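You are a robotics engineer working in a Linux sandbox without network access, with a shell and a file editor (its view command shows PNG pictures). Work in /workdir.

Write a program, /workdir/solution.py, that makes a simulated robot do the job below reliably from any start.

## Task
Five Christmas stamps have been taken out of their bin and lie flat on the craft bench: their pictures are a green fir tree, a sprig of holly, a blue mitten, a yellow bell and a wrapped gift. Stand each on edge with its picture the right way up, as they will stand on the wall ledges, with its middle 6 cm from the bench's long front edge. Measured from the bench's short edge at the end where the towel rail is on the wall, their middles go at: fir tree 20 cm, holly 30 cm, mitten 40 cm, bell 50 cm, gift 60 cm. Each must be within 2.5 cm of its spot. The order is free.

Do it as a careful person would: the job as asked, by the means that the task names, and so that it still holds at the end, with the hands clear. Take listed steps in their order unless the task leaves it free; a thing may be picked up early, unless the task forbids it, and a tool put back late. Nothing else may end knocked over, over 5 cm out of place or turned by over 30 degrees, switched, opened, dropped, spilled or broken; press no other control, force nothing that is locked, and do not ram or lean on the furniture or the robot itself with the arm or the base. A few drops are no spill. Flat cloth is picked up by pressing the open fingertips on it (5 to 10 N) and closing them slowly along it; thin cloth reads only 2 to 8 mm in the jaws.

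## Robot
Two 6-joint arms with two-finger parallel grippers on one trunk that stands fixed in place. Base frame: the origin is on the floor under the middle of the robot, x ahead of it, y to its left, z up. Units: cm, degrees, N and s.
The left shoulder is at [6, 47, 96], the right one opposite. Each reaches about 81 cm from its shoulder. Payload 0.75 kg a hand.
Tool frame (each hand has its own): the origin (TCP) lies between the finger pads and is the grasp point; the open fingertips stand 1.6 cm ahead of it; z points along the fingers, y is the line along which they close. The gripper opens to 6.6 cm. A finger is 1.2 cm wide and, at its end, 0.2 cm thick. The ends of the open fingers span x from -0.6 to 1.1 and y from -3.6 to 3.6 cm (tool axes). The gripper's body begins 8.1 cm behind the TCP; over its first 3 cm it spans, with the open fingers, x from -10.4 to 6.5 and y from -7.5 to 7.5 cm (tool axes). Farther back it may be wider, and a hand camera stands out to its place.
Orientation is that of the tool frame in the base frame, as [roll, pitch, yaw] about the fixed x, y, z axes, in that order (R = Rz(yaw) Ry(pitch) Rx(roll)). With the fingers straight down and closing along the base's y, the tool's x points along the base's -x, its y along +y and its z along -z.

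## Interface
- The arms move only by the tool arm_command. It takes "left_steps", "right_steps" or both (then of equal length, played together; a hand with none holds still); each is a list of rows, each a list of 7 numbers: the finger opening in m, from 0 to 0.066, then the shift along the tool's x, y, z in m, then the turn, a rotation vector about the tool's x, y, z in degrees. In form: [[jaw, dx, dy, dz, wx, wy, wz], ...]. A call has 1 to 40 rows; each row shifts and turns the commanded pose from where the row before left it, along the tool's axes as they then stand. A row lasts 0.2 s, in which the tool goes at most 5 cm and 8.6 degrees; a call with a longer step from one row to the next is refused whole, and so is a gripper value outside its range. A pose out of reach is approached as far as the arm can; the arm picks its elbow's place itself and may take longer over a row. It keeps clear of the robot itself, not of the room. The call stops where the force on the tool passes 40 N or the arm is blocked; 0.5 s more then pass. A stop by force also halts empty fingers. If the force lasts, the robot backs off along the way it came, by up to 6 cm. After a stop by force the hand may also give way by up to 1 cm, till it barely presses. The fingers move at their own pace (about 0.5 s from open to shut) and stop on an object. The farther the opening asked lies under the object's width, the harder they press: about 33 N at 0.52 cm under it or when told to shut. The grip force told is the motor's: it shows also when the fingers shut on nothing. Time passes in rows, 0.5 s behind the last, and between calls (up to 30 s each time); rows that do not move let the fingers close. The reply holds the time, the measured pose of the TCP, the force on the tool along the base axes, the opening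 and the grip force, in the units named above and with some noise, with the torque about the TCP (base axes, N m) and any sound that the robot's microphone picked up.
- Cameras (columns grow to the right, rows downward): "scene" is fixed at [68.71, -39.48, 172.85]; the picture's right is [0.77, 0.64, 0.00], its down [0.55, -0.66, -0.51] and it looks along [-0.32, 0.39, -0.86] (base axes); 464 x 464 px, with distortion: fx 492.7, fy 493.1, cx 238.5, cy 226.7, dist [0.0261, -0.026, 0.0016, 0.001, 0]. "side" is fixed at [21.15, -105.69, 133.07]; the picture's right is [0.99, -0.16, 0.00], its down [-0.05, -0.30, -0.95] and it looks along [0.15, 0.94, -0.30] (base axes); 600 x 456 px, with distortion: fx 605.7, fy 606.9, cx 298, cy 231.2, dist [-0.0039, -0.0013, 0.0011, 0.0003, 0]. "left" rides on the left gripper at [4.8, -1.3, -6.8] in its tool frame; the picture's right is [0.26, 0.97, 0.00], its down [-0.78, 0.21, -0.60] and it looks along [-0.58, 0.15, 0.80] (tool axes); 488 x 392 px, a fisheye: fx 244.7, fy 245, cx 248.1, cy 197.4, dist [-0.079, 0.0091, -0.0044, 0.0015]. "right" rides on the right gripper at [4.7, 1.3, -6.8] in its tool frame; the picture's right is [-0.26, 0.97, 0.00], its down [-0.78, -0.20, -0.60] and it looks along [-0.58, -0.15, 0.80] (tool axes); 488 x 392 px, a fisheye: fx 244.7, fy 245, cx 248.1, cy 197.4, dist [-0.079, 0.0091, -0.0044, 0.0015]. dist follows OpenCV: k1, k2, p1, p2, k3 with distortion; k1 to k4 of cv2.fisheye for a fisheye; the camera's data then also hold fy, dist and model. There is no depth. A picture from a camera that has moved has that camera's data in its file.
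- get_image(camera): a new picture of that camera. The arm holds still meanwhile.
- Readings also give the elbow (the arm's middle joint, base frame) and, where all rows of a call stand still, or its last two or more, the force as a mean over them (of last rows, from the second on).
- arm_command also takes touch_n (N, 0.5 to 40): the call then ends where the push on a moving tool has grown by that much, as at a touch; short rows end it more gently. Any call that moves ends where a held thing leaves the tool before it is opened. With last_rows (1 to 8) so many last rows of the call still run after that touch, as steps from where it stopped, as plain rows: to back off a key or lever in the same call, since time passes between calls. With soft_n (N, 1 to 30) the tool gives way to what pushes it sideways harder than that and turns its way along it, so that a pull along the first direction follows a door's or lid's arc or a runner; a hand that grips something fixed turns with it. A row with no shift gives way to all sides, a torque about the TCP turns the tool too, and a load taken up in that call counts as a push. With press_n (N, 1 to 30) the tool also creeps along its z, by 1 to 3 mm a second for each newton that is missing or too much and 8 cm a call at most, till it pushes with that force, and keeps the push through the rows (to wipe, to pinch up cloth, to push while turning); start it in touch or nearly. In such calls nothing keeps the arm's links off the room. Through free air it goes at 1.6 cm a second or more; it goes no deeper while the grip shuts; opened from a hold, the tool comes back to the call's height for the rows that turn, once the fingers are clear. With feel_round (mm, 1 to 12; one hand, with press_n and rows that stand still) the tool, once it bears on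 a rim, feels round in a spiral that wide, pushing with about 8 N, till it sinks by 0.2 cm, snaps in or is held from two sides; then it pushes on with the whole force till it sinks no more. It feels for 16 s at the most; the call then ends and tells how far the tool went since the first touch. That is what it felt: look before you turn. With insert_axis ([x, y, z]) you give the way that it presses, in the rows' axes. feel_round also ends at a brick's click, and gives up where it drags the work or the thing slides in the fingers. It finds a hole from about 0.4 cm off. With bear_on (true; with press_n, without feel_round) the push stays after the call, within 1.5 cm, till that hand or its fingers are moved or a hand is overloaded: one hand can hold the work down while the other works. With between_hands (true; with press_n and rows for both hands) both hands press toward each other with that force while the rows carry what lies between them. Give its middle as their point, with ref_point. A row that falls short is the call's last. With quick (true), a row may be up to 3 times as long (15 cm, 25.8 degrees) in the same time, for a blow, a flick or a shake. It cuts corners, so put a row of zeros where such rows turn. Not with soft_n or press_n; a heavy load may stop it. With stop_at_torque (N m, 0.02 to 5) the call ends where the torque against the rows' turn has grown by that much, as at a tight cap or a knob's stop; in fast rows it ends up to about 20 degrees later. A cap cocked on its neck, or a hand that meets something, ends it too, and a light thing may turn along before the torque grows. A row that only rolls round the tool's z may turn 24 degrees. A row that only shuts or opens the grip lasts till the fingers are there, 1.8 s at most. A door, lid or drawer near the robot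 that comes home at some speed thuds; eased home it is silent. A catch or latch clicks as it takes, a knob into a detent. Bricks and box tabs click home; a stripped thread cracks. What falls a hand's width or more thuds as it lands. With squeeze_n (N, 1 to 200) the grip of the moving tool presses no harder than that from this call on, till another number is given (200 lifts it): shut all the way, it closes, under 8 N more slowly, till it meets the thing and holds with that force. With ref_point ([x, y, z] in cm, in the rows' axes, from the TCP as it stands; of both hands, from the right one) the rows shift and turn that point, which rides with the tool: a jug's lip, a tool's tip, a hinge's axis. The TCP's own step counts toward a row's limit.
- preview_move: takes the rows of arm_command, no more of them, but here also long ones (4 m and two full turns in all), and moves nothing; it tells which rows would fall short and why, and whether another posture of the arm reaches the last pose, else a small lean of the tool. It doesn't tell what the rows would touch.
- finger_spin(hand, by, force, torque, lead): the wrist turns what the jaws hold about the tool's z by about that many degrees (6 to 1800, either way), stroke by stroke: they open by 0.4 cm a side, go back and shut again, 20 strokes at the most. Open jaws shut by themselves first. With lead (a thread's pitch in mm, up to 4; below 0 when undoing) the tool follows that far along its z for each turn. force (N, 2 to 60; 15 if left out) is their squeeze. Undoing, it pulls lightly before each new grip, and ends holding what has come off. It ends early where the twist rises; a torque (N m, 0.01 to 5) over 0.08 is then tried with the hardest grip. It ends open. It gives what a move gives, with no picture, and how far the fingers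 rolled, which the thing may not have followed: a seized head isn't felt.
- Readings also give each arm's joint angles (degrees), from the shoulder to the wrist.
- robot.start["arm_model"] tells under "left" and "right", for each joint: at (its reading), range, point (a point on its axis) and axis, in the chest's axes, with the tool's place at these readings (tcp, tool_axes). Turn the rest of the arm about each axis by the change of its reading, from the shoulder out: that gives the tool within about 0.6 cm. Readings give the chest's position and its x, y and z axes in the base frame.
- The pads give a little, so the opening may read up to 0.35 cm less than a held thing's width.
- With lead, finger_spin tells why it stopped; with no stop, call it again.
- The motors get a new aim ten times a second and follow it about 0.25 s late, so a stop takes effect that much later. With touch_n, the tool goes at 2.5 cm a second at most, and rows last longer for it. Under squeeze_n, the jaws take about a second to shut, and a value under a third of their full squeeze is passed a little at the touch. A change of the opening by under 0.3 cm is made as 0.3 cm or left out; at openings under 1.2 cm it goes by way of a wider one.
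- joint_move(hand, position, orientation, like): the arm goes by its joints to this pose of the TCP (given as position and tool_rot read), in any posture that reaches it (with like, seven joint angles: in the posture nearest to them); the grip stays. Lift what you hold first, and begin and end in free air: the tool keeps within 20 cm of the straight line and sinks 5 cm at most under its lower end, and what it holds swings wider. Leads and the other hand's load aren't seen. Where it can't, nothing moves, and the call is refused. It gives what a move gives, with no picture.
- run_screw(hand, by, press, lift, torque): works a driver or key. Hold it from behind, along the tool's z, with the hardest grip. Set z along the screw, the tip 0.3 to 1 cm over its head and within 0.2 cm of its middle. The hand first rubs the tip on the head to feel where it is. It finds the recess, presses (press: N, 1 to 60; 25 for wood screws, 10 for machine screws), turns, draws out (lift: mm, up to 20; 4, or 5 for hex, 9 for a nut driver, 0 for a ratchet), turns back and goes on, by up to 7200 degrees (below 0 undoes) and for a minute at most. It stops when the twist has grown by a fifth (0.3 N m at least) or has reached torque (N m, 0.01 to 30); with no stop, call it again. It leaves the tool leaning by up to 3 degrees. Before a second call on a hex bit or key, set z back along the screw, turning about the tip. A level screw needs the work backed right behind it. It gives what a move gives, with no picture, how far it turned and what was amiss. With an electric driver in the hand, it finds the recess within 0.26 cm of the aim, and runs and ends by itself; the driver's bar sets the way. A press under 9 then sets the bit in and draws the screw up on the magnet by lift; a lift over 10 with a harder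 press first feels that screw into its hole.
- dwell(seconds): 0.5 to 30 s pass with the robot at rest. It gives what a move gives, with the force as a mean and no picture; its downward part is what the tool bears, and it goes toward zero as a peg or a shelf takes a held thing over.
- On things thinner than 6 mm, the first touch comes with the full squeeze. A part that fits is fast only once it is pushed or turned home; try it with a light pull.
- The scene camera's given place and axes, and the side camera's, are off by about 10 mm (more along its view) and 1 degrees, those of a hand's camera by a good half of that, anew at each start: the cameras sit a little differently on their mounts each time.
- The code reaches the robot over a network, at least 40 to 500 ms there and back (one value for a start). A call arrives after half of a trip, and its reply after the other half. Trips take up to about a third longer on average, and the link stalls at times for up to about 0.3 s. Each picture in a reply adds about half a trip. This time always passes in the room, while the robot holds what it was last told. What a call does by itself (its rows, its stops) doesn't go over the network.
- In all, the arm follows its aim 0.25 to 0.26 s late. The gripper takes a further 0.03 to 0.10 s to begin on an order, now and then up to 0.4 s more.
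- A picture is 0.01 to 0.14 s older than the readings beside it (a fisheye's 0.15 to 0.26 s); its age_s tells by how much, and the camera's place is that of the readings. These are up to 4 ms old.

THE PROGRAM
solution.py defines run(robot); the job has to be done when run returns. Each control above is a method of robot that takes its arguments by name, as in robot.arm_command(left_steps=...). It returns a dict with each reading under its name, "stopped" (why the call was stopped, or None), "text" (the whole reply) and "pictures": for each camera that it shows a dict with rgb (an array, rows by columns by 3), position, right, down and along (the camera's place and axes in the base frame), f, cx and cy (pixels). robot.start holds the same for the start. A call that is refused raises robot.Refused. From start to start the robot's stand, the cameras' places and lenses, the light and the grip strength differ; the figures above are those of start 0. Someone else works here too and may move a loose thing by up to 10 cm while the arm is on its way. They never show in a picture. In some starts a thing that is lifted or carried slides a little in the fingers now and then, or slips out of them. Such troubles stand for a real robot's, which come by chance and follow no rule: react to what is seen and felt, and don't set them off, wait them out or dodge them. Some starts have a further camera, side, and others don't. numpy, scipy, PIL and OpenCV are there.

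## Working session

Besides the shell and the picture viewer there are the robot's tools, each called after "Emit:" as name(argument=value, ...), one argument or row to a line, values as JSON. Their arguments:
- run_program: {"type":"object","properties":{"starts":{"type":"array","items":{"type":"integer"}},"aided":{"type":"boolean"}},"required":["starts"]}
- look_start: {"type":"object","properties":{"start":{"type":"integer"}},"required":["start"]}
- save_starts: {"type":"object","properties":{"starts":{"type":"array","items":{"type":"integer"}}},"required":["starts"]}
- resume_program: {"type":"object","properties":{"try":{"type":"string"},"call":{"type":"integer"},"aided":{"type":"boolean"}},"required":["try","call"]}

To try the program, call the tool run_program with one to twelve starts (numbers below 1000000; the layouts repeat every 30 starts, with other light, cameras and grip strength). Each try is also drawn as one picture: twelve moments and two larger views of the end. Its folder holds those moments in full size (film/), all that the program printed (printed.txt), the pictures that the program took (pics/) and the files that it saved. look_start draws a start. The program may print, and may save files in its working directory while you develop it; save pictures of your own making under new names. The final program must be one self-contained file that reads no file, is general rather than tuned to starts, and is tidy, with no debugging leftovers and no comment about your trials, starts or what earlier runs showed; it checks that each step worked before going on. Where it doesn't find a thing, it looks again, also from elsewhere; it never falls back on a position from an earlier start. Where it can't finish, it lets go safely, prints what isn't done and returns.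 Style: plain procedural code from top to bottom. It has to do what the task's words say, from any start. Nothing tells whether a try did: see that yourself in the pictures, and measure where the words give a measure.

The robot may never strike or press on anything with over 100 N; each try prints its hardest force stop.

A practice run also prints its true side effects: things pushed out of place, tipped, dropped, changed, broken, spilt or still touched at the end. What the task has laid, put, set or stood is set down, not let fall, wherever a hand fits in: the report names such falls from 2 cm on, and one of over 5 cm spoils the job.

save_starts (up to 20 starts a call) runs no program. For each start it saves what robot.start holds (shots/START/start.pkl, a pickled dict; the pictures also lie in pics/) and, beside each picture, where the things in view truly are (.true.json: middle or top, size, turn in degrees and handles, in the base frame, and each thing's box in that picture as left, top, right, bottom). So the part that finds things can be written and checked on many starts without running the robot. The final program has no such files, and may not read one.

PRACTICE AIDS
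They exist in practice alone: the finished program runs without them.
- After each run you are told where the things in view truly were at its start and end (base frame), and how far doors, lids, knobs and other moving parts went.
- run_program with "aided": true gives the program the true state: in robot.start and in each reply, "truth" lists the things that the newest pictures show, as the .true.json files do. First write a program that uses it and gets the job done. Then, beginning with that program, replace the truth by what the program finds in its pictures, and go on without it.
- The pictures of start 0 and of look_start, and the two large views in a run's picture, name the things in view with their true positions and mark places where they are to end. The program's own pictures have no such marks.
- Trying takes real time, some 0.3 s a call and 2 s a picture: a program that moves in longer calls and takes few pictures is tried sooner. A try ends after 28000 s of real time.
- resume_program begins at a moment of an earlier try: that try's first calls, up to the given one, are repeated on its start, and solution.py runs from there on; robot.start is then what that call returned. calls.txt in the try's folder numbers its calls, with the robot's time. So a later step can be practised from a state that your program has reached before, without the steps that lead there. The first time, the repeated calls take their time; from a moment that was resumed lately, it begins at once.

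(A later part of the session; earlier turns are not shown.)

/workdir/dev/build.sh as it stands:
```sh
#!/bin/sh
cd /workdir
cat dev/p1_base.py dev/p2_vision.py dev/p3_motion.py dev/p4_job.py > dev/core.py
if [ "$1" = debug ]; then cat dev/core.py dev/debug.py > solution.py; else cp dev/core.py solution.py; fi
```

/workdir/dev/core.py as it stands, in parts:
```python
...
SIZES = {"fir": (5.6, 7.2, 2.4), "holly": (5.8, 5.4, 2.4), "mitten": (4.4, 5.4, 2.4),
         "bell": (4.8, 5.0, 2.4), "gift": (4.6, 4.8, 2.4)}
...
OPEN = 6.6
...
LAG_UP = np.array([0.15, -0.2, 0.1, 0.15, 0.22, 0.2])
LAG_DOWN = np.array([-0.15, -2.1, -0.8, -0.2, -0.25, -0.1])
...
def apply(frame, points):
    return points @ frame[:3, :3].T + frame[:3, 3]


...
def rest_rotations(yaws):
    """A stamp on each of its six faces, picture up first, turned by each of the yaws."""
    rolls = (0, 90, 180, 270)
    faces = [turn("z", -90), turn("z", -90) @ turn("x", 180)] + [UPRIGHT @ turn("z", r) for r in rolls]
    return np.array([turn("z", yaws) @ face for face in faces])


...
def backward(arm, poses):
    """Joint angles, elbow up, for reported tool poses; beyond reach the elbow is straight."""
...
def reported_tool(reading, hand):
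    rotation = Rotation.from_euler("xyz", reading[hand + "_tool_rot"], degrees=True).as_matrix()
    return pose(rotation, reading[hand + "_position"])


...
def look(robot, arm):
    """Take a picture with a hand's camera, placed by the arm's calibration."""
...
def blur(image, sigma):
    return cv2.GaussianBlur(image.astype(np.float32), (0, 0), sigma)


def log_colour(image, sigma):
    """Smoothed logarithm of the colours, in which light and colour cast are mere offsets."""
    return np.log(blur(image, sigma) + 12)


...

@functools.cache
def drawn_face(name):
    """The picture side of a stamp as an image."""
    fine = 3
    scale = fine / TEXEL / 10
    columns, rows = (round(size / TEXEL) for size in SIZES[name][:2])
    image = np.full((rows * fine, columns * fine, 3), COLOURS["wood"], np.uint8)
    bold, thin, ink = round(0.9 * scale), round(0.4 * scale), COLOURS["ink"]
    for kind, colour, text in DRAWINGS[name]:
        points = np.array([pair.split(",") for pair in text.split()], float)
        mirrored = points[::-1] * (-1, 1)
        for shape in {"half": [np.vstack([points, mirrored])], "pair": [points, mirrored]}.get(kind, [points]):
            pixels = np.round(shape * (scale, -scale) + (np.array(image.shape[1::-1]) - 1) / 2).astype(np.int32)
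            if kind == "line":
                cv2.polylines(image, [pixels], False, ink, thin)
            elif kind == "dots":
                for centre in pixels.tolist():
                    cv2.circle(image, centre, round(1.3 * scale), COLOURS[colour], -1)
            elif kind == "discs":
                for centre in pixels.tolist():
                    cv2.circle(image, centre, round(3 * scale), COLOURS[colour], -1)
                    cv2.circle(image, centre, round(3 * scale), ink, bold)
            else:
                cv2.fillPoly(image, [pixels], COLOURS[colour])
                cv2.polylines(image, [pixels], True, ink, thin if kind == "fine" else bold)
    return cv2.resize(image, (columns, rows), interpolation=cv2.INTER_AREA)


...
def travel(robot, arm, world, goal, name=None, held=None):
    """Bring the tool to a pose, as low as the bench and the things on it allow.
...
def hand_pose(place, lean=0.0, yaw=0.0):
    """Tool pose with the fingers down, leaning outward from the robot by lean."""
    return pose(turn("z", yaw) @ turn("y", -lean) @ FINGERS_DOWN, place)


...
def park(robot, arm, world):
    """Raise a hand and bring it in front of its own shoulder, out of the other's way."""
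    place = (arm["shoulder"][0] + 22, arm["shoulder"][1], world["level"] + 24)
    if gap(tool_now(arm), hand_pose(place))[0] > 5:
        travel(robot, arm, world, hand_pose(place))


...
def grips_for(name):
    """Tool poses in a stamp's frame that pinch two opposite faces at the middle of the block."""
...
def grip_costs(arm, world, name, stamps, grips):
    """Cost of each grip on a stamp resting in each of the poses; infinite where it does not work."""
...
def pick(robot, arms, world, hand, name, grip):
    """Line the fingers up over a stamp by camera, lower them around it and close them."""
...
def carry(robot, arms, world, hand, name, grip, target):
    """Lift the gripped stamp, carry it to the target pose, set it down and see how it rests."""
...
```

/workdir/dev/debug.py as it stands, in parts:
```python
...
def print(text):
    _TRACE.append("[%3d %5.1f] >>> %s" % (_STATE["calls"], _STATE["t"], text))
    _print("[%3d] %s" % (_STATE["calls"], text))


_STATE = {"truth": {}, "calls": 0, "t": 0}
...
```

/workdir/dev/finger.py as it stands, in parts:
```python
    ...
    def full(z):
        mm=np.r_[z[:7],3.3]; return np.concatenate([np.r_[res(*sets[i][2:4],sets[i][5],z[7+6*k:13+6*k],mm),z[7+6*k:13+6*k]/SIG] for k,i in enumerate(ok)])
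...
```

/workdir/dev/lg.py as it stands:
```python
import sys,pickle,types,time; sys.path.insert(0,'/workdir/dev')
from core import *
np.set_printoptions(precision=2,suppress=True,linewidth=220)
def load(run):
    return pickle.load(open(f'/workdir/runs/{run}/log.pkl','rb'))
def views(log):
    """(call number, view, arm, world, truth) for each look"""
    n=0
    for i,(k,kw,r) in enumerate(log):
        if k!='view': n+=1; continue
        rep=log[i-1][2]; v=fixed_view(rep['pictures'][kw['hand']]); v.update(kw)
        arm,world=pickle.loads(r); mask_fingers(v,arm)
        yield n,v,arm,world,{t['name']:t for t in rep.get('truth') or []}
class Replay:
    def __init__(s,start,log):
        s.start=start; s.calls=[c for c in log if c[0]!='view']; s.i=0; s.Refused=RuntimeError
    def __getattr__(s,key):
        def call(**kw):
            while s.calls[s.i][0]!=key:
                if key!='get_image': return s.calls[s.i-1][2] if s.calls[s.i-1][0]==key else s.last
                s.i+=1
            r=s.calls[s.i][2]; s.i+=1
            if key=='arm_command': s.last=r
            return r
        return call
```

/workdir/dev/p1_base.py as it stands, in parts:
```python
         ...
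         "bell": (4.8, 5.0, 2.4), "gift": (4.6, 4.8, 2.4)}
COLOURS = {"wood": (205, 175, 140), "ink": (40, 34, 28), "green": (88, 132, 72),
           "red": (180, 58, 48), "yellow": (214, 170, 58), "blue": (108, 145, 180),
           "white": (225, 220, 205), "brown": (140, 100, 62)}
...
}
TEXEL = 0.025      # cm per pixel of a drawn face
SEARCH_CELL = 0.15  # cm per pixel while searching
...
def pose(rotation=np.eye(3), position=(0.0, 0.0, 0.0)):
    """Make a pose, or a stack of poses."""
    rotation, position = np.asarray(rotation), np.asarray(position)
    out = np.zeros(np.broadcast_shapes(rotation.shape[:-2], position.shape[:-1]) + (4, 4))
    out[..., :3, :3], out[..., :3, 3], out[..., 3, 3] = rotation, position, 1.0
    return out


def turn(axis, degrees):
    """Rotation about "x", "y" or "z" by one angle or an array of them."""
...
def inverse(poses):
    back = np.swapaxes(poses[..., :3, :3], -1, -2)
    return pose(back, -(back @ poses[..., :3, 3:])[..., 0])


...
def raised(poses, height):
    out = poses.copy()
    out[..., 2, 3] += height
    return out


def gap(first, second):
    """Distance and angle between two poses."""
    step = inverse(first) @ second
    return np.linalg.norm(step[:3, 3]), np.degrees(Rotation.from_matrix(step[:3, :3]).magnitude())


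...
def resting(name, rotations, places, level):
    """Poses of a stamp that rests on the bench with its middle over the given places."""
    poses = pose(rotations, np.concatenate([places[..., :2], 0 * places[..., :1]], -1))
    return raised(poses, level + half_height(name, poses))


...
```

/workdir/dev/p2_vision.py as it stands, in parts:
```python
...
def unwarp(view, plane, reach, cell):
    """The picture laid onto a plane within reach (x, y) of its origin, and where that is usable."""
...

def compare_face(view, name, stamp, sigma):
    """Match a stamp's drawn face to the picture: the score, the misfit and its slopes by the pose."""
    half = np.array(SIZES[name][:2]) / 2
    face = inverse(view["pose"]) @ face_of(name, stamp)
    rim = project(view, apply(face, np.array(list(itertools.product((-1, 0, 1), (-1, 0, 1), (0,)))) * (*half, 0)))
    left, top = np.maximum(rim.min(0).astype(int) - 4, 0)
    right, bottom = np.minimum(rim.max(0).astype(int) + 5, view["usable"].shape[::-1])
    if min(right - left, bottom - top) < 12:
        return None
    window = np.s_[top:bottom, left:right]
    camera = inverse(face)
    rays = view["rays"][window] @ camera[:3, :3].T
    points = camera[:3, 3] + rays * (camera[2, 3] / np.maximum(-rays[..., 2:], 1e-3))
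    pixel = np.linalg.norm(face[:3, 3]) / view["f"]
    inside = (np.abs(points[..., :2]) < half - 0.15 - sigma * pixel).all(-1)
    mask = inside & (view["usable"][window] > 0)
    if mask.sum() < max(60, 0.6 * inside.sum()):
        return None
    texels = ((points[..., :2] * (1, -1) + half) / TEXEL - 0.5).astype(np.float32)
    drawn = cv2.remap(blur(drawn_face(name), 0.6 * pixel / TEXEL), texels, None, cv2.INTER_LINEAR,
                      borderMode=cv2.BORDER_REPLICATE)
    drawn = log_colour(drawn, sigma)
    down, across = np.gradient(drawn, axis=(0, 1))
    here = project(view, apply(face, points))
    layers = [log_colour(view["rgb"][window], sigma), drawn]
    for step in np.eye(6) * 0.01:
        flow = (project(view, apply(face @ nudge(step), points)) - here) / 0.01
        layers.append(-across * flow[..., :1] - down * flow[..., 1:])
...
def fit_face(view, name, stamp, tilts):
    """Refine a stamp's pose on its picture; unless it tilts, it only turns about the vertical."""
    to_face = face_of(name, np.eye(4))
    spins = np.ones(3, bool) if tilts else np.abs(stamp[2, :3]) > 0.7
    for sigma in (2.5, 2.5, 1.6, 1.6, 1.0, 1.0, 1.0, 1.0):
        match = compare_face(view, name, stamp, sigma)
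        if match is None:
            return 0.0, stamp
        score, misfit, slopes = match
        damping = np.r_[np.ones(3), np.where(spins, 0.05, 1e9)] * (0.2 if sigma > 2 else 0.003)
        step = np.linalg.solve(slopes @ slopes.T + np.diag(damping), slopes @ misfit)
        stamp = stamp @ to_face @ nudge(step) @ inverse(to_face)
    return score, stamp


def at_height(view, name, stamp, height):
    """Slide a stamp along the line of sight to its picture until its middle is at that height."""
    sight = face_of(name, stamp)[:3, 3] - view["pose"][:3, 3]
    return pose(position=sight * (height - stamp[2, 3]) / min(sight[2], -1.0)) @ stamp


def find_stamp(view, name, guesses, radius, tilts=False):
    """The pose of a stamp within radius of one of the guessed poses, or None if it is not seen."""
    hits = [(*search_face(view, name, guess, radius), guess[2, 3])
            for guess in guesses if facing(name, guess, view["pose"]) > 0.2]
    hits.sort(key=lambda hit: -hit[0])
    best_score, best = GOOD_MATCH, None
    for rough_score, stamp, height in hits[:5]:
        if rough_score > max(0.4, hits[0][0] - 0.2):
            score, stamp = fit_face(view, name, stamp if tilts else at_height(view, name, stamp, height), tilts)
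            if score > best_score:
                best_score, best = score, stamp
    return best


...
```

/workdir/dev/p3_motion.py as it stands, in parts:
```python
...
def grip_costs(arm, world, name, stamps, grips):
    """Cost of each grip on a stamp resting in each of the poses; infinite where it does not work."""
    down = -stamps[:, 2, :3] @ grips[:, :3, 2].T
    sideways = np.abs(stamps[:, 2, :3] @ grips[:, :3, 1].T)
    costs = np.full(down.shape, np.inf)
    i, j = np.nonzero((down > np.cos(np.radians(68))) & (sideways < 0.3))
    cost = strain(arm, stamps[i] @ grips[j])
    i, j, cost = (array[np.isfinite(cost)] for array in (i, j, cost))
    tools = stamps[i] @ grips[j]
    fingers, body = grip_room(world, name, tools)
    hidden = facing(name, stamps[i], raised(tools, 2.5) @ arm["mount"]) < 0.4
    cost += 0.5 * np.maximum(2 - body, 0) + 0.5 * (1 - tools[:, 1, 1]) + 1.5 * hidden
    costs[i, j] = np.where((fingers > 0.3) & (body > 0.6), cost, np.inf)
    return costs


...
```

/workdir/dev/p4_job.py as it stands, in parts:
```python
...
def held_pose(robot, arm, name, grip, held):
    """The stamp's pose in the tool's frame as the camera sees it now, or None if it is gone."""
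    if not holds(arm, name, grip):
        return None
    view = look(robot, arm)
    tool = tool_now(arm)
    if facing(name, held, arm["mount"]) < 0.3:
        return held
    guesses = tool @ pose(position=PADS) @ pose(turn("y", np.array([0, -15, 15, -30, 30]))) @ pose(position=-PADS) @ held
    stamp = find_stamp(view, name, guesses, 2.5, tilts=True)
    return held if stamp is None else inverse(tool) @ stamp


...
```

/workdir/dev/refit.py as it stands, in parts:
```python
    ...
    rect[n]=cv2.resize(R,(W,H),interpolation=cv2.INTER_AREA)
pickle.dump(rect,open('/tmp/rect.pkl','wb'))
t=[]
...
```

View /workdir/view/avg2.png

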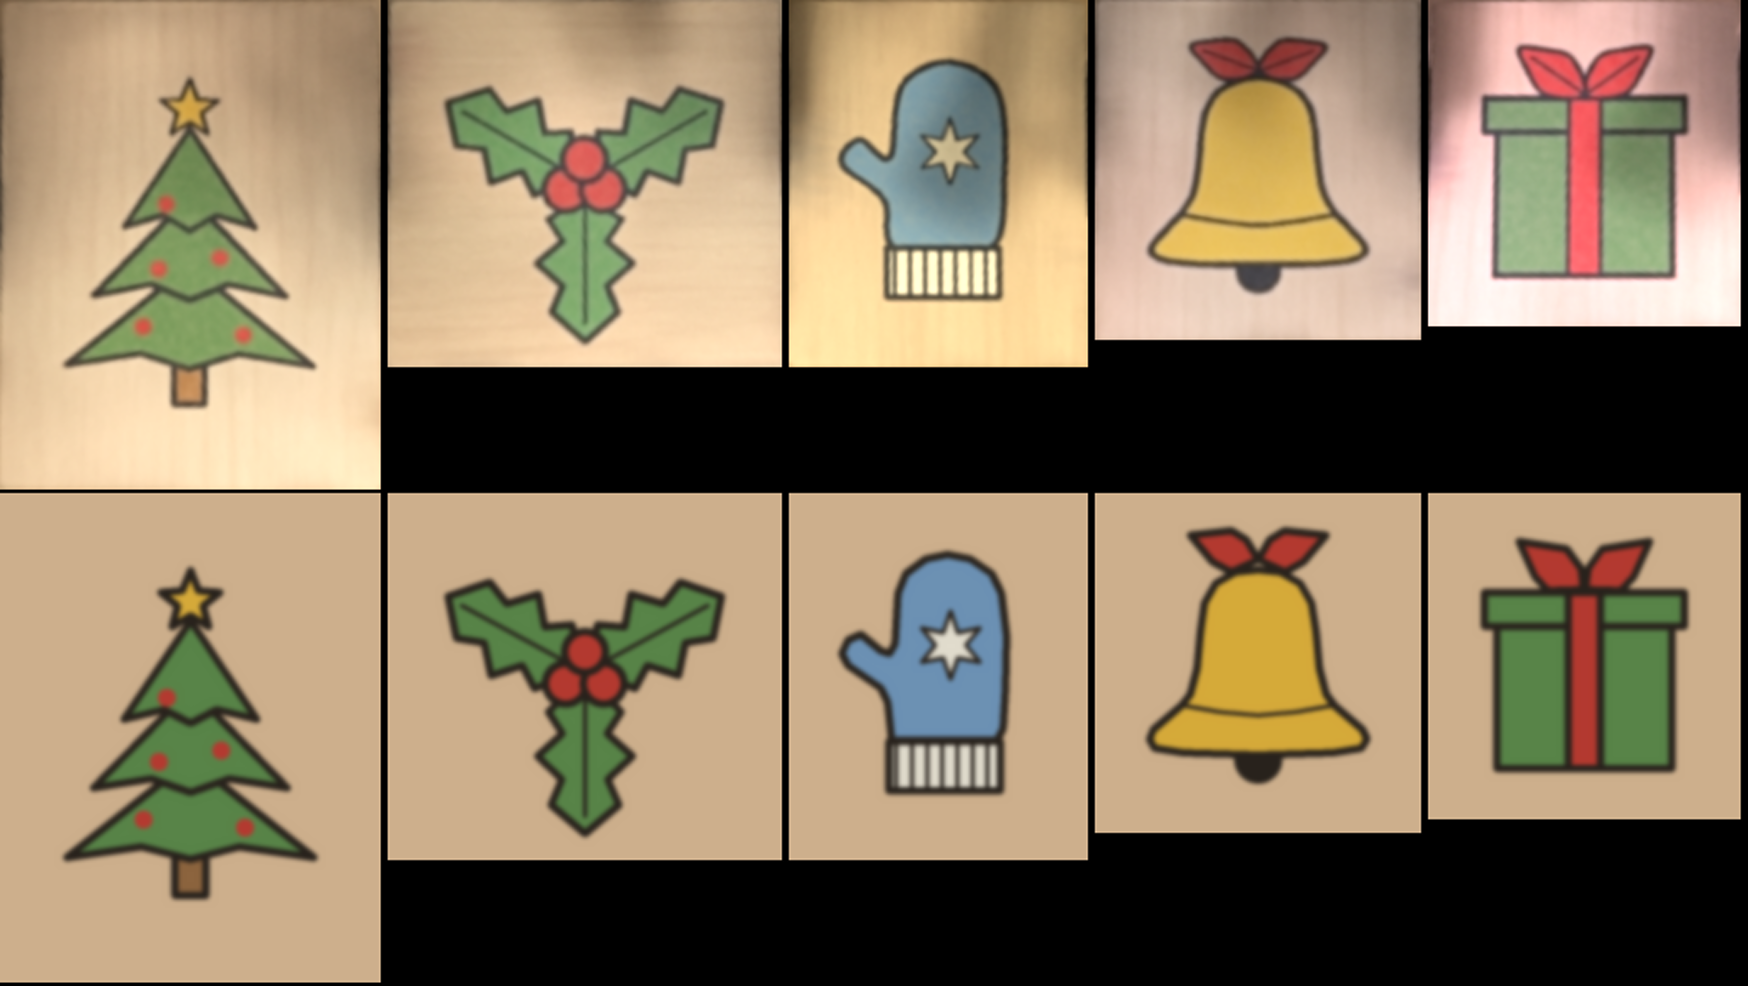

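```bash
cd /workdir && cat > dev/refit2.py <<'EOF'
from lg import *
import core,inspect,textwrap
rect=pickle.load(open('/tmp/rect.pkl','rb'))
src=inspect.getsource(core.drawn_face.__wrapped__).replace('@functools.cache\n','').replace('round(0.9 * scale), round(0.4 * scale)','P["bold"], P["thin"]')
P={'bold':8,'thin':5}; core.P=P; exec(src,core.__dict__)
D=core.DRAWINGS; C=core.COLOURS
D['bell'].insert(2,("line","ink","-8.2,18.3 0,14.5 8.2,18.3")); D['gift'].insert(1,("line","ink","-7.8,15.3 0,9.7 7.8,15.3"))
def hp(L): return (L-blur(L,14))[10:-10,10:-10]
seen={n:hp(log_colour(R,0.8)) for n,R in rect.items()}
def cost(n):
    d=hp(log_colour(blur(core.drawn_face(n),1.5),0.8)); s=seen[n]
    return 1-(s*d).sum()/np.sqrt((s*s).sum()*(d*d).sum())
tot=lambda: sum(map(cost,SIZES))
fmt=lambda p:' '.join('%g,%g'%(round(x,1)+0,round(y,1)+0) for x,y in p)
print({n:round(cost(n),4) for n in SIZES})
for step,cs in((.3,10),(.2,8),(.1,5),(.1,4)):
    best=tot()
    for k in P:
        for d in(1,-1):
            P[k]+=d; c=tot()
            if c<best: best=c
            else: P[k]-=d
    for k in C:
        if k=='wood': continue
        for v in np.vstack([np.ones(3),np.eye(3)]):
            for d in(cs,-cs):
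                while True:
                    old=C[k]; C[k]=tuple(int(np.clip(a+d*b,0,255)) for a,b in zip(old,v)); c=tot()
                    if c<best-1e-6: best=c
                    else: C[k]=old; break
    for n in SIZES:
        best=cost(n)
        for i,(kind,col,text) in enumerate(D[n]):
            p=np.array([q.split(',') for q in text.split()],float)
            for j in range(len(p)):
                for ax in(0,1):
                    if ax==0 and p[j,0]==0: continue
                    for d in(step,-step):
                        while True:
                            p[j,ax]+=d; D[n][i]=(kind,col,fmt(p)); c=cost(n)
                            if c<best-2e-5: best=c
                            else: p[j,ax]-=d; D[n][i]=(kind,col,fmt(p)); break
    print(P,{n:round(cost(n),4) for n in SIZES},flush=True)
print(C)
for n in D:
    print(n)
    for s in D[n]: print('  ',s)
pickle.dump((D,C,P),open('/tmp/draw2.pkl','wb'))
EOF
cd dev && timeout 560 python refit2.py
```

```text
{'fir': np.float32(0.0497), 'holly': np.float32(0.0433), 'mitten': np.float32(0.1059), 'bell': np.float32(0.1393), 'gift': np.float32(0.0728)}
{'bold': 9, 'thin': 5} {'fir': np.float32(0.0374), 'holly': np.float32(0.0283), 'mitten': np.float32(0.051), 'bell': np.float32(0.0435), 'gift': np.float32(0.0382)}
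{'bold': 9, 'thin': 5} {'fir': np.float32(0.0342), 'holly': np.float32(0.0262), 'mitten': np.float32(0.0441), 'bell': np.float32(0.0304), 'gift': np.float32(0.0336)}
{'bold': 9, 'thin': 5} {'fir': np.float32(0.0304), 'holly': np.float32(0.0262), 'mitten': np.float32(0.0419), 'bell': np.float32(0.0274), 'gift': np.float32(0.0291)}
{'bold': 9, 'thin': 5} {'fir': np.float32(0.0301), 'holly': np.float32(0.0253), 'mitten': np.float32(0.0413), 'bell': np.float32(0.0272), 'gift': np.float32(0.0293)}
{'wood': (205, 175, 140), 'ink': (36, 34, 28), 'green': (88, 122, 67), 'red': (187, 58, 48), 'yellow': (206, 167, 61), 'blue': (104, 135, 162), 'white': (231, 220, 196), 'brown': (146, 97, 54)}
fir
   ('half', 'brown', '0,-17 2.3,-17 2.3,-23.5 0,-23.5')
   ('half', 'green', '0,-3 18.2,-17.8 7.4,-16 0,-18.3')
   ('half', 'green', '0,7 14.1,-7.4 5.6,-5.9 0,-8.1')
   ('half', 'green', '0,17 9.6,2.6 4.1,4.2 0,2.1')
   ('dots', 'red', '-3.5,6 -4.6,-3.5 4.4,-1.9 -6.9,-12 7.9,-13.3')
   ('half', 'yellow', '0,24.4 1.2,21.5 4.1,21.1 1.8,19.4 2.7,16.5 0,18')
holly
   ('half', 'green', '0,0.6 5.4,-5.5 3.3,-8.4 7.1,-11.7 3.4,-15.1 5,-18.9 0,-23.4')
   ('pair', 'green', '0.8,1.3 1.9,7.6 5.8,7.4 6.8,12.4 11.5,10.6 13.9,14 20.2,11.9 18.9,5.6 14.8,5 13.9,0.1 9.1,1.8 7.6,-1.8')
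   ('line', 'ink', '0,-0.7 0,-20.5')
   ('line', 'ink', '-17.9,10.5 0,0.3 17.7,10.5')
   ('discs', 'red', '-3,-1 2.8,-1 0,3.6')
mitten
   ('whole', 'blue', '-7.5,-16.9 -7.6,-4.1 -8.4,-1.7 -13.3,1.9 -14.4,3.1 -13.6,5.6 -11,6.5 -8.5,3.9 -7.6,3.5 -6.7,4.8 -6.1,12.4 -5.1,15.1 -2,17.3 1.1,18 4.7,17.3 7.9,15.2 9.3,12.2 9.9,7.5 9.7,-2.1 9.2,-7.5 8,-9.4')
   ('whole', 'white', '-7.6,-9.5 8.9,-9.5 9,-16.7 -7.5,-16.7')
   ('line', 'ink', '-6.2,-17 -6.5,-9.2 -4.2,-9.7 -4.2,-17 -2,-16.6 -2,-9.5 0.4,-9.5 0.2,-16.4 2.4,-16.8 2.6,-9.5 4.9,-9.5 4.7,-16.8 7,-16.8 6.9,-9.5')
   ('fine', 'white', '1.7,9.6 2.8,6.6 5.8,7.1 3.9,4.6 5.9,2.4 2.8,2.7 1.7,-0.2 0.6,2.8 -2.5,2.4 -0.5,4.6 -2.5,7 0.5,6.5')
bell
   ('discs', 'ink', '0,-14.7')
   ('pair', 'red', '0,14.2 1.4,17.8 4.2,19.4 10.2,18.2 7,14.6 4.3,12.9')
   ('line', 'ink', '-8.7,18.3 0,14.2 8.9,18.3')
   ('half', 'yellow', '0,13.5 2.2,13.4 6,11.6 7.9,8.7 8.5,4.6 9,-1.1 10,-4.3 11.2,-6.3 14.7,-9.8 16,-11.7 14.9,-12.9 12.8,-13.7 0,-14')
   ('line', 'ink', '-11.9,-6.4 -8.4,-7.2 0,-8.2 8.5,-7.2 12,-6.3')
gift
   ('pair', 'red', '-0.5,9.2 0.3,13 2.5,16.1 10,17.1 7.6,12 5.5,9.7')
   ('line', 'ink', '-7.3,15.3 0,10.2 7.5,15.2')
   ('half', 'green', '0,5.6 12.9,4.6 13.1,-16.5 0,-16.5')
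   ('half', 'green', '0,9.5 14.8,9.6 14.8,4.6 0,4.5')
   ('half', 'red', '0,9.6 2.4,9.5 2.4,-16.7 0,-16.5')
```

```bash
cd /workdir && python - <<'EOF'
p='dev/p1_base.py'; s=open(p).read()
a=s.index('COLOURS = {'); b=s.index('TEXEL =')
s=s[:a]+'''COLOURS = {"wood": (205, 175, 140), "ink": (36, 34, 28), "green": (88, 122, 67),
           "red": (187, 58, 48), "yellow": (206, 167, 61), "blue": (104, 135, 162),
           "white": (231, 220, 196), "brown": (146, 97, 54),
           "bare wood": (160, 120, 80), "rubber": (150, 60, 42), "relief": (100, 38, 28)}

# Shapes as (kind, colour, points in mm). A "half" is completed by its mirror image, a "pair" is
# drawn a second time mirrored.
DRAWINGS = {
    "fir": [
        ("half", "brown", "0,-17 2.3,-17 2.3,-23.5 0,-23.5"),
        ("half", "green", "0,-3 18.2,-17.8 7.4,-16 0,-18.3"),
        ("half", "green", "0,7 14.1,-7.4 5.6,-5.9 0,-8.1"),
        ("half", "green", "0,17 9.6,2.6 4.1,4.2 0,2.1"),
        ("dots", "red", "-3.5,6 -4.6,-3.5 4.4,-1.9 -6.9,-12 7.9,-13.3"),
        ("half", "yellow", "0,24.4 1.2,21.5 4.1,21.1 1.8,19.4 2.7,16.5 0,18")],
    "holly": [
        ("half", "green", "0,0.6 5.4,-5.5 3.3,-8.4 7.1,-11.7 3.4,-15.1 5,-18.9 0,-23.4"),
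        ("pair", "green", "0.8,1.3 1.9,7.6 5.8,7.4 6.8,12.4 11.5,10.6 13.9,14 20.2,11.9 "
                          "18.9,5.6 14.8,5 13.9,0.1 9.1,1.8 7.6,-1.8"),
        ("line", "ink", "0,-0.7 0,-20.5"),
        ("line", "ink", "-17.8,10.5 0,0.3 17.8,10.5"),
        ("discs", "red", "-2.9,-1 2.9,-1 0,3.6")],
    "mitten": [
        ("whole", "blue", "-7.2,-9.5 -7.6,-4.1 -8.4,-1.7 -13.3,1.9 -14.4,3.1 -13.6,5.6 -11,6.5 "
                          "-8.5,3.9 -7.6,3.5 -6.7,4.8 -6.1,12.4 -5.1,15.1 -2,17.3 1.1,18 4.7,17.3 "
                          "7.9,15.2 9.3,12.2 9.9,7.5 9.7,-2.1 9.2,-7.5 8,-9.5"),
        ("whole", "white", "-7.5,-9.5 9,-9.5 9,-16.7 -7.5,-16.7"),
        ("line", "ink", "-6.4,-16.7 -6.4,-9.5 -4.2,-9.5 -4.2,-16.7 -2,-16.7 -2,-9.5 0.3,-9.5 "
                        "0.3,-16.7 2.5,-16.7 2.5,-9.5 4.8,-9.5 4.8,-16.7 7,-16.7 7,-9.5"),
        ("fine", "white", "1.7,9.6 2.8,6.6 5.8,7.1 3.9,4.6 5.9,2.4 2.8,2.7 1.7,-0.2 0.6,2.8 "
                          "-2.5,2.4 -0.5,4.6 -2.5,7 0.5,6.5")],
    "bell": [
        ("discs", "ink", "0,-14.7"),
        ("pair", "red", "0,14.2 1.4,17.8 4.2,19.4 10.2,18.2 7,14.6 4.3,12.9"),
        ("line", "ink", "-8.8,18.3 0,14.2 8.8,18.3"),
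        ("half", "yellow", "0,13.5 2.2,13.4 6,11.6 7.9,8.7 8.5,4.6 9,-1.1 10,-4.3 11.2,-6.3 "
                           "14.7,-9.8 16,-11.7 14.9,-12.9 12.8,-13.7 0,-14"),
        ("line", "ink", "-11.9,-6.4 -8.4,-7.2 0,-8.2 8.4,-7.2 11.9,-6.4")],
    "gift": [
        ("pair", "red", "-0.3,9.4 0.3,13 2.5,16.1 10,17.1 7.6,12 5.5,9.7"),
        ("line", "ink", "-7.4,15.3 0,10.2 7.4,15.3"),
        ("half", "green", "0,4.6 13,4.6 13,-16.5 0,-16.5"),
        ("half", "green", "0,9.5 14.8,9.5 14.8,4.6 0,4.6"),
        ("half", "red", "0,9.5 2.4,9.5 2.4,-16.5 0,-16.5")],
}
'''+s[b:]
open(p,'w').write(s)

p='dev/p2_vision.py'; s=open(p).read()
a=s.index('@functools.cache\ndef drawn_face'); b=s.index('def compare_face')
s=s[:a]+'''def shapes_of(name):
    """A stamp's drawing as (kind, colour, points in cm) with the mirror images filled in."""
    shapes = []
    for kind, colour, text in DRAWINGS[name]:
        points = np.array([pair.split(",") for pair in text.split()], float) / 10
        mirrored = points[::-1] * (-1, 1)
        parts = {"half": [np.vstack([points, mirrored])], "pair": [points, mirrored]}.get(kind, [points])
        shapes += [(kind, colour, part) for part in parts]
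    return shapes


@functools.cache
def drawn_face(name, side):
    """A stamp's picture side or its rubber side, which bears the mirrored outlines, as an image."""
    fine = 3
    scale = fine / TEXEL
    columns, rows = (round(size / TEXEL) for size in SIZES[name][:2])
    shapes, ground, ink = shapes_of(name), COLOURS["wood"], COLOURS["ink"]
    if side == RUBBER:
        drawn = np.vstack([points for _, _, points in shapes])
        (left, bottom), (right, top) = drawn.min(0) - 0.28, drawn.max(0) + 0.28
        pad = ("plain", "rubber", np.array([(left, top), (right, top), (right, bottom), (left, bottom)]))
        shapes = [(kind, "rubber", points * (-1, 1)) for kind, _, points in [pad] + shapes]
        ground, ink = COLOURS["bare wood"], COLOURS["relief"]
    image = np.full((rows * fine, columns * fine, 3), ground, np.uint8)
    bold, thin = round(0.075 * scale), round(0.04 * scale)
    for kind, colour, points in shapes:
        pixels = np.round(points * (scale, -scale) + (np.array(image.shape[1::-1]) - 1) / 2).astype(np.int32)
        if kind == "line":
            cv2.polylines(image, [pixels], False, ink, thin)
        elif kind == "dots":
            for centre in pixels.tolist():
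                cv2.circle(image, centre, round(0.13 * scale), COLOURS[colour], -1)
        elif kind == "discs":
            for centre in pixels.tolist():
                cv2.circle(image, centre, round(0.3 * scale), COLOURS[colour], -1)
                cv2.circle(image, centre, round(0.3 * scale), ink, bold)
        else:
            cv2.fillPoly(image, [pixels], COLOURS[colour])
            if kind != "plain":
                cv2.polylines(image, [pixels], True, ink, thin if kind == "fine" else bold)
    return cv2.resize(image, (columns, rows), interpolation=cv2.INTER_AREA)


def face_of(name, stamps, side):
    """Frame in the middle of a stamp's picture side or rubber side, z out of it."""
    return stamps @ pose(np.diag([side, 1, side]), (0, 0, side * SIZES[name][2] / 2))


def facing(name, stamps, cameras, side):
    """Cosine of the angle under which cameras see that side of a stamp."""
    face = face_of(name, stamps, side)
    sight = cameras[..., :3, 3] - face[..., :3, 3]
    return (sight * face[..., :3, 2]).sum(-1) / np.linalg.norm(sight, axis=-1)


def side_seen(view, stamp):
    return PICTURE if (view["pose"][:3, 3] - stamp[:3, 3]) @ stamp[:3, 2] > 0 else RUBBER


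def is_legible(view, name, stamp, pixels_per_cm):
    """Whether the side of a stamp that is turned to the camera shows in enough detail."""
    cosine = facing(name, stamp, view["pose"], side_seen(view, stamp))
    distance = np.linalg.norm(stamp[:3, 3] - view["pose"][:3, 3])
    return cosine > 0.2 and cosine * view["f"] / distance > pixels_per_cm


def contrast(image):
    """Brightness and two colour differences, each against its surroundings."""
    red, green, blue = np.moveaxis(log_colour(image, 0.8), -1, 0)
    channels = np.dstack([0.2 * (red + green + blue), red - green, green - blue])
    return channels - blur(channels, 6)


@functools.cache
def search_pattern(name, side):
    small = cv2.resize(drawn_face(name, side), None, fx=TEXEL / SEARCH_CELL, fy=TEXEL / SEARCH_CELL,
                       interpolation=cv2.INTER_AREA)
    return contrast(small)[2:-2, 2:-2].copy()


def search_face(view, name, guess, radius):
    """Slide a stamp's face over its guessed plane; give the best score and the pose there."""
    side = side_seen(view, guess)
    face = face_of(name, guess, side)
    slack = np.where(np.abs(guess[2, :2]) > 0.9, min(radius, 4.0), radius)
    image, usable, grid = unwarp(view, face, np.array(SIZES[name][:2]) / 2 + slack, SEARCH_CELL)
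    pattern = search_pattern(name, side)
    scores = cv2.matchTemplate(contrast(image), pattern, cv2.TM_CCOEFF_NORMED)
    top, left = (np.array(pattern.shape[:2]) - 1) // 2
    scores *= usable[top:top + scores.shape[0], left:left + scores.shape[1]]
    row, column = np.unravel_index(np.argmax(scores), scores.shape)
    return scores[row, column], guess @ pose(position=grid[row + top, column + left] * (side, 1, 1))


'''+s[b:]
s=s.replace('def compare_face(view, name, stamp, sigma):','def compare_face(view, name, stamp, side, sigma):')
s=s.replace('face = inverse(view["pose"]) @ face_of(name, stamp)\n','face = inverse(view["pose"]) @ face_of(name, stamp, side)\n')
s=s.replace('blur(drawn_face(name), 0.6','blur(drawn_face(name, side), 0.6')
s=s.replace('''    to_face = face_of(name, np.eye(4))
''','''    side = side_seen(view, stamp)
    to_face = face_of(name, np.eye(4), side)
''')
s=s.replace('compare_face(view, name, stamp, sigma)','compare_face(view, name, stamp, side, sigma)')
s=s.replace('''    sight = face_of(name, stamp)[:3, 3] - view["pose"][:3, 3]''','''    sight = face_of(name, stamp, side_seen(view, stamp))[:3, 3] - view["pose"][:3, 3]''')
s=s.replace('''for guess in guesses if facing(name, guess, view["pose"]) > 0.2]''','''for guess in guesses if is_legible(view, name, guess, 1.5)]''')
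open(p,'w').write(s)
p='dev/p1_base.py'; s=open(p).read()
s=s.replace('TEXEL = 0.025 ','PICTURE, RUBBER = 1, -1     # the two large sides\nTEXEL = 0.025 ')
open(p,'w').write(s)
p='dev/p3_motion.py'; s=open(p).read()
s=s.replace('raised(tools, 2.5) @ arm["mount"]) < 0.4','raised(tools, 2.5) @ arm["mount"], PICTURE) < 0.4')
open(p,'w').write(s)
p='dev/p4_job.py'; s=open(p).read()
s=s.replace('facing(name, held, arm["mount"]) < 0.3','facing(name, held, arm["mount"], PICTURE) < 0.3')
open(p,'w').write(s)
EOF
sh dev/build.sh debug
cat > /tmp/c.py <<'EOF'
import sys; sys.path.insert(0,'/workdir/dev')
from lg import *
st,log=load('007_start1')
names=[n for n in SIZES for _ in (0,1)]
for name,(n,v,arm,world,tr) in zip(names,views(log)):
    T=world['stamps'][name]; out=[]
    for roll in (0,90,180,270):
        G=resting(name,T[:3,:3]@turn('z',roll),T[:3,3],world['level'])
        r,S=search_face(v,name,G,3.0); sc,S=fit_face(v,name,at_height(v,name,S,G[2,3]),False)
        out.append('%.2f/%.3f'%(r,sc))
        if roll==0: e=(S-T)[:3,3],gap(S,T)[1]
    oth=[]
    for o in SIZES:
        if o!=name:
            G=resting(o,T[:3,:3],T[:3,3],world['level']); r,S=search_face(v,o,G,3.0); oth.append(fit_face(v,o,S,False)[0])
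    print(name,out,e,np.array(oth))
EOF
python /tmp/c.py
```

```text
fir ['0.49/0.422', '0.37/0.540', '0.45/0.499', '0.38/0.541'] (array([2.09, 0.16, 0.54]), np.float64(0.6968529013702839)) [0.48 0.19 0.52 0.36]
fir ['0.51/0.464', '0.40/0.357', '0.49/0.516', '0.41/0.579'] (array([2.2 , 0.22, 0.93]), np.float64(0.6264225730325231)) [0.56 0.33 0.56 0.55]
holly ['0.39/0.348', '0.59/0.689', '0.55/0.645', '0.58/0.681'] (array([0.92, 0.16, 0.18]), np.float64(4.974435297177262)) [0.48 0.52 0.58 0.62]
holly ['0.40/0.391', '0.59/0.550', '0.54/0.694', '0.58/0.560'] (array([-0.56, -0.03, -0.55]), np.float64(1.0838217396288008)) [0.56 0.59 0.65 0.65]
mitten ['0.12/0.098', '0.18/0.383', '0.20/0.116', '0.18/0.000'] (array([ 0.19, -2.01, -0.18]), np.float64(1.0442878802430928)) [0.   0.16 0.13 0.  ]
mitten ['0.19/0.000', '0.17/0.206', '0.23/0.000', '0.22/0.378'] (array([0.32, 1.78, 0.  ]), np.float64(0.0)) [0.   0.   0.23 0.3 ]
bell ['0.49/0.638', '0.47/0.653', '0.45/0.578', '0.47/0.658'] (array([2.49, 0.02, 0.71]), np.float64(0.08330797159080602)) [0.29 0.5  0.58 0.59]
bell ['0.49/0.704', '0.49/0.709', '0.44/0.548', '0.49/0.712'] (array([2.34, 0.02, 1.25]), np.float64(0.3954329645740191)) [0.49 0.56 0.61 0.65]
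gift ['0.42/0.536', '0.41/0.693', '0.33/0.577', '0.40/0.685'] (array([0.6 , 0.37, 0.18]), np.float64(4.371813371024753)) [0.46 0.55 0.57 0.66]
gift ['0.46/0.533', '0.42/0.740', '0.42/0.617', '0.37/0.744'] (array([-0.93,  0.11, -0.64]), np.float64(1.0962728801021637)) [0.52 0.6  0.61 0.65]
```

```bash
cd /workdir && cat > dev/mkstate.py <<'EOF'
from lg import *
st,log=load(sys.argv[1]); upto=int(sys.argv[2]) if len(sys.argv)>2 else 10**9
arms={};n=0
for k,kw,r in log:
    if k=='view': a,w=pickle.loads(r); arms[a['hand']]=a
    else:
        n+=1
        if n>upto: break
pickle.dump((arms,w),open('/workdir/dev/state.pkl','wb'))
EOF
cat > dev/x_restore.py <<'EOF'


def restore(robot):
    arms, world = _pickle.load(open("/workdir/dev/state.pkl", "rb"))
    _STATE["world"] = world
    for hand, arm in arms.items():
        arm["joints"] = backward(arm, reported_tool(robot.start, hand))
        arm["aim"] = arm["joints"] + (LAG_UP + LAG_DOWN) / 2
        arm["jaw"] = arm["width"] = OPEN
    return arms, world
EOF
cat > dev/x_down.py <<'EOF'


def _run(robot):
    arms, world = restore(robot)
    globals()["look_for"] = lambda *a: False
    globals()["update_stamps"] = lambda view, world, names: names
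    for name, y, yaw in (("fir", -10, 10), ("holly", -21, -15), ("gift", -70, 0), ("bell", -60, 20), ("mitten", -48, -10)):
        target = resting(name, world["bench"][:3, :3] @ turn("z", 180 + yaw) @ rest_rotations(np.zeros(1))[1, 0], apply(world["bench"], np.array([12.0, y, 0])), world["level"])
        grips = grips_for(name)
        costs = {h: grip_costs(arms[h], world, name, np.array([world["stamps"][name], target]), grips).sum(0) for h in arms}
        hand = min(costs, key=lambda h: costs[h].min())
        print("%s %s %.2f" % (name, hand, costs[hand].min()))
        if not np.isfinite(costs[hand].min()):
            continue
        grip = grips[np.argmin(costs[hand])]
        if pick(robot, arms, world, hand, name, grip):
            carry(robot, arms, world, hand, name, grip, target)
            for ahead, aside, height, lean, yaw in ((0, 0, 5, 0, 0), (-3, 0, 9, 20, 0), (-8, 5, 14, 10, 20)):
                travel(robot, arms[hand], world, hand_pose((target[0, 3] + ahead, target[1, 3] + aside, world["level"] + height), lean, yaw))
                look(robot, arms[hand])
    for arm in arms.values():
        park(robot, arm, world)
    robot.get_image(camera="scene")
EOF
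(cd dev; python mkstate.py 006_start3); cat dev/core.py dev/debug.py dev/x_restore.py dev/x_down.py > solution.py; tail -1 runs/006_start3/calls.txt
```

```text
146 379.3 s arm_command
```

Emit:
resume_program(
  try="006_start3",
  call=146,
  aided=true,
)

```text
start 3: the program ran to its end; ended at 432 s after 13 calls; force stops 0; side effects: none; picture: runs/008_start3/film.png
truly, at the start (base frame, cm): fir stamp middle [44.8, -6.5, 87.2], turned -96.0 degrees; holly stamp middle [46.0, 4.4, 87.2], turned -96.0 degrees; mitten stamp middle [42.8, -28.5, 87.2], turned -96.0 degrees; bell stamp middle [43.7, -17.5, 87.2], turned -96.0 degrees; gift stamp middle [41.4, -39.4, 87.2], turned -96.0 degrees; stamp brush middle [53.3, -32.5, 87.7], turned -88.0 degrees; leaf stamp middle [51.7, -48.4, 87.2], turned -86.0 degrees; greeting stamp middle [51.4, -62.4, 87.2], turned -100.0 degrees; daisy stamp middle [62.6, -50.5, 87.2], turned -91.0 degrees; star stamp middle [61.6, -60.4, 87.2], turned -108.0 degrees; thanks stamp middle [69.2, -29.0, 87.6], turned -3.0 degrees; small card middle [57.8, -11.3, 86.1], turned -8.0 degrees; bin lid middle [76.2, -34.2, 93.2], turned -6.0 degrees
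truly, at the end (base frame, cm): fir stamp middle [32.6, 7.4, 89.6], turned -91.0 degrees; holly stamp middle [31.8, -2.6, 88.7], turned -95.0 degrees; mitten stamp middle [30.8, -12.0, 88.7], turned -94.0 degrees; bell stamp middle [29.8, -22.3, 88.5], turned -94.0 degrees; gift stamp middle [29.0, -32.3, 88.4], turned -94.0 degrees; leaf stamp middle [51.7, -48.4, 87.2], turned -86.0 degrees; greeting stamp middle [51.4, -62.4, 87.2], turned -100.0 degrees; stamp brush middle [53.3, -32.5, 87.7], turned -88.0 degrees; daisy stamp middle [62.6, -50.5, 87.2], turned -91.0 degrees; star stamp middle [61.6, -60.4, 87.2], turned -108.0 degrees
truly, parts that move: embossing plate turns from -1 (shut) to 98 (open) degrees: -1 at the start, -1 to -1 on the way, -1 at the end; press bed slides from 0 (shut) to 200 (open) mm: 0 at the start, 0 to 0 on the way, 0 at the end; top paper cabinet drawer slides from 0 (shut) to 605 (open) mm: 0 at the start, 0 to 0 on the way, 0 at the end; second paper cabinet drawer slides from 0 (shut) to 605 (open) mm: 0 at the start, 0 to 0 on the way, 0 at the end; press crank turns from 0 (shut) to 1440 (open) degrees: 0 at the start, 0 to 0 on the way, 0 at the end; press roller turns from 0 (shut) to 360 (open) degrees: 0 at the start, 0 to 0 on the way, 0 at the end; third paper cabinet drawer slides from 0 (shut) to 605 (open) mm: 0 at the start, 0 to 0 on the way, 0 at the end
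[  0] fir left 6.39
[  2] holly right inf
[  2] gift right 5.56
[  6] bell right 5.41
[  8] mitten right 4.96
```

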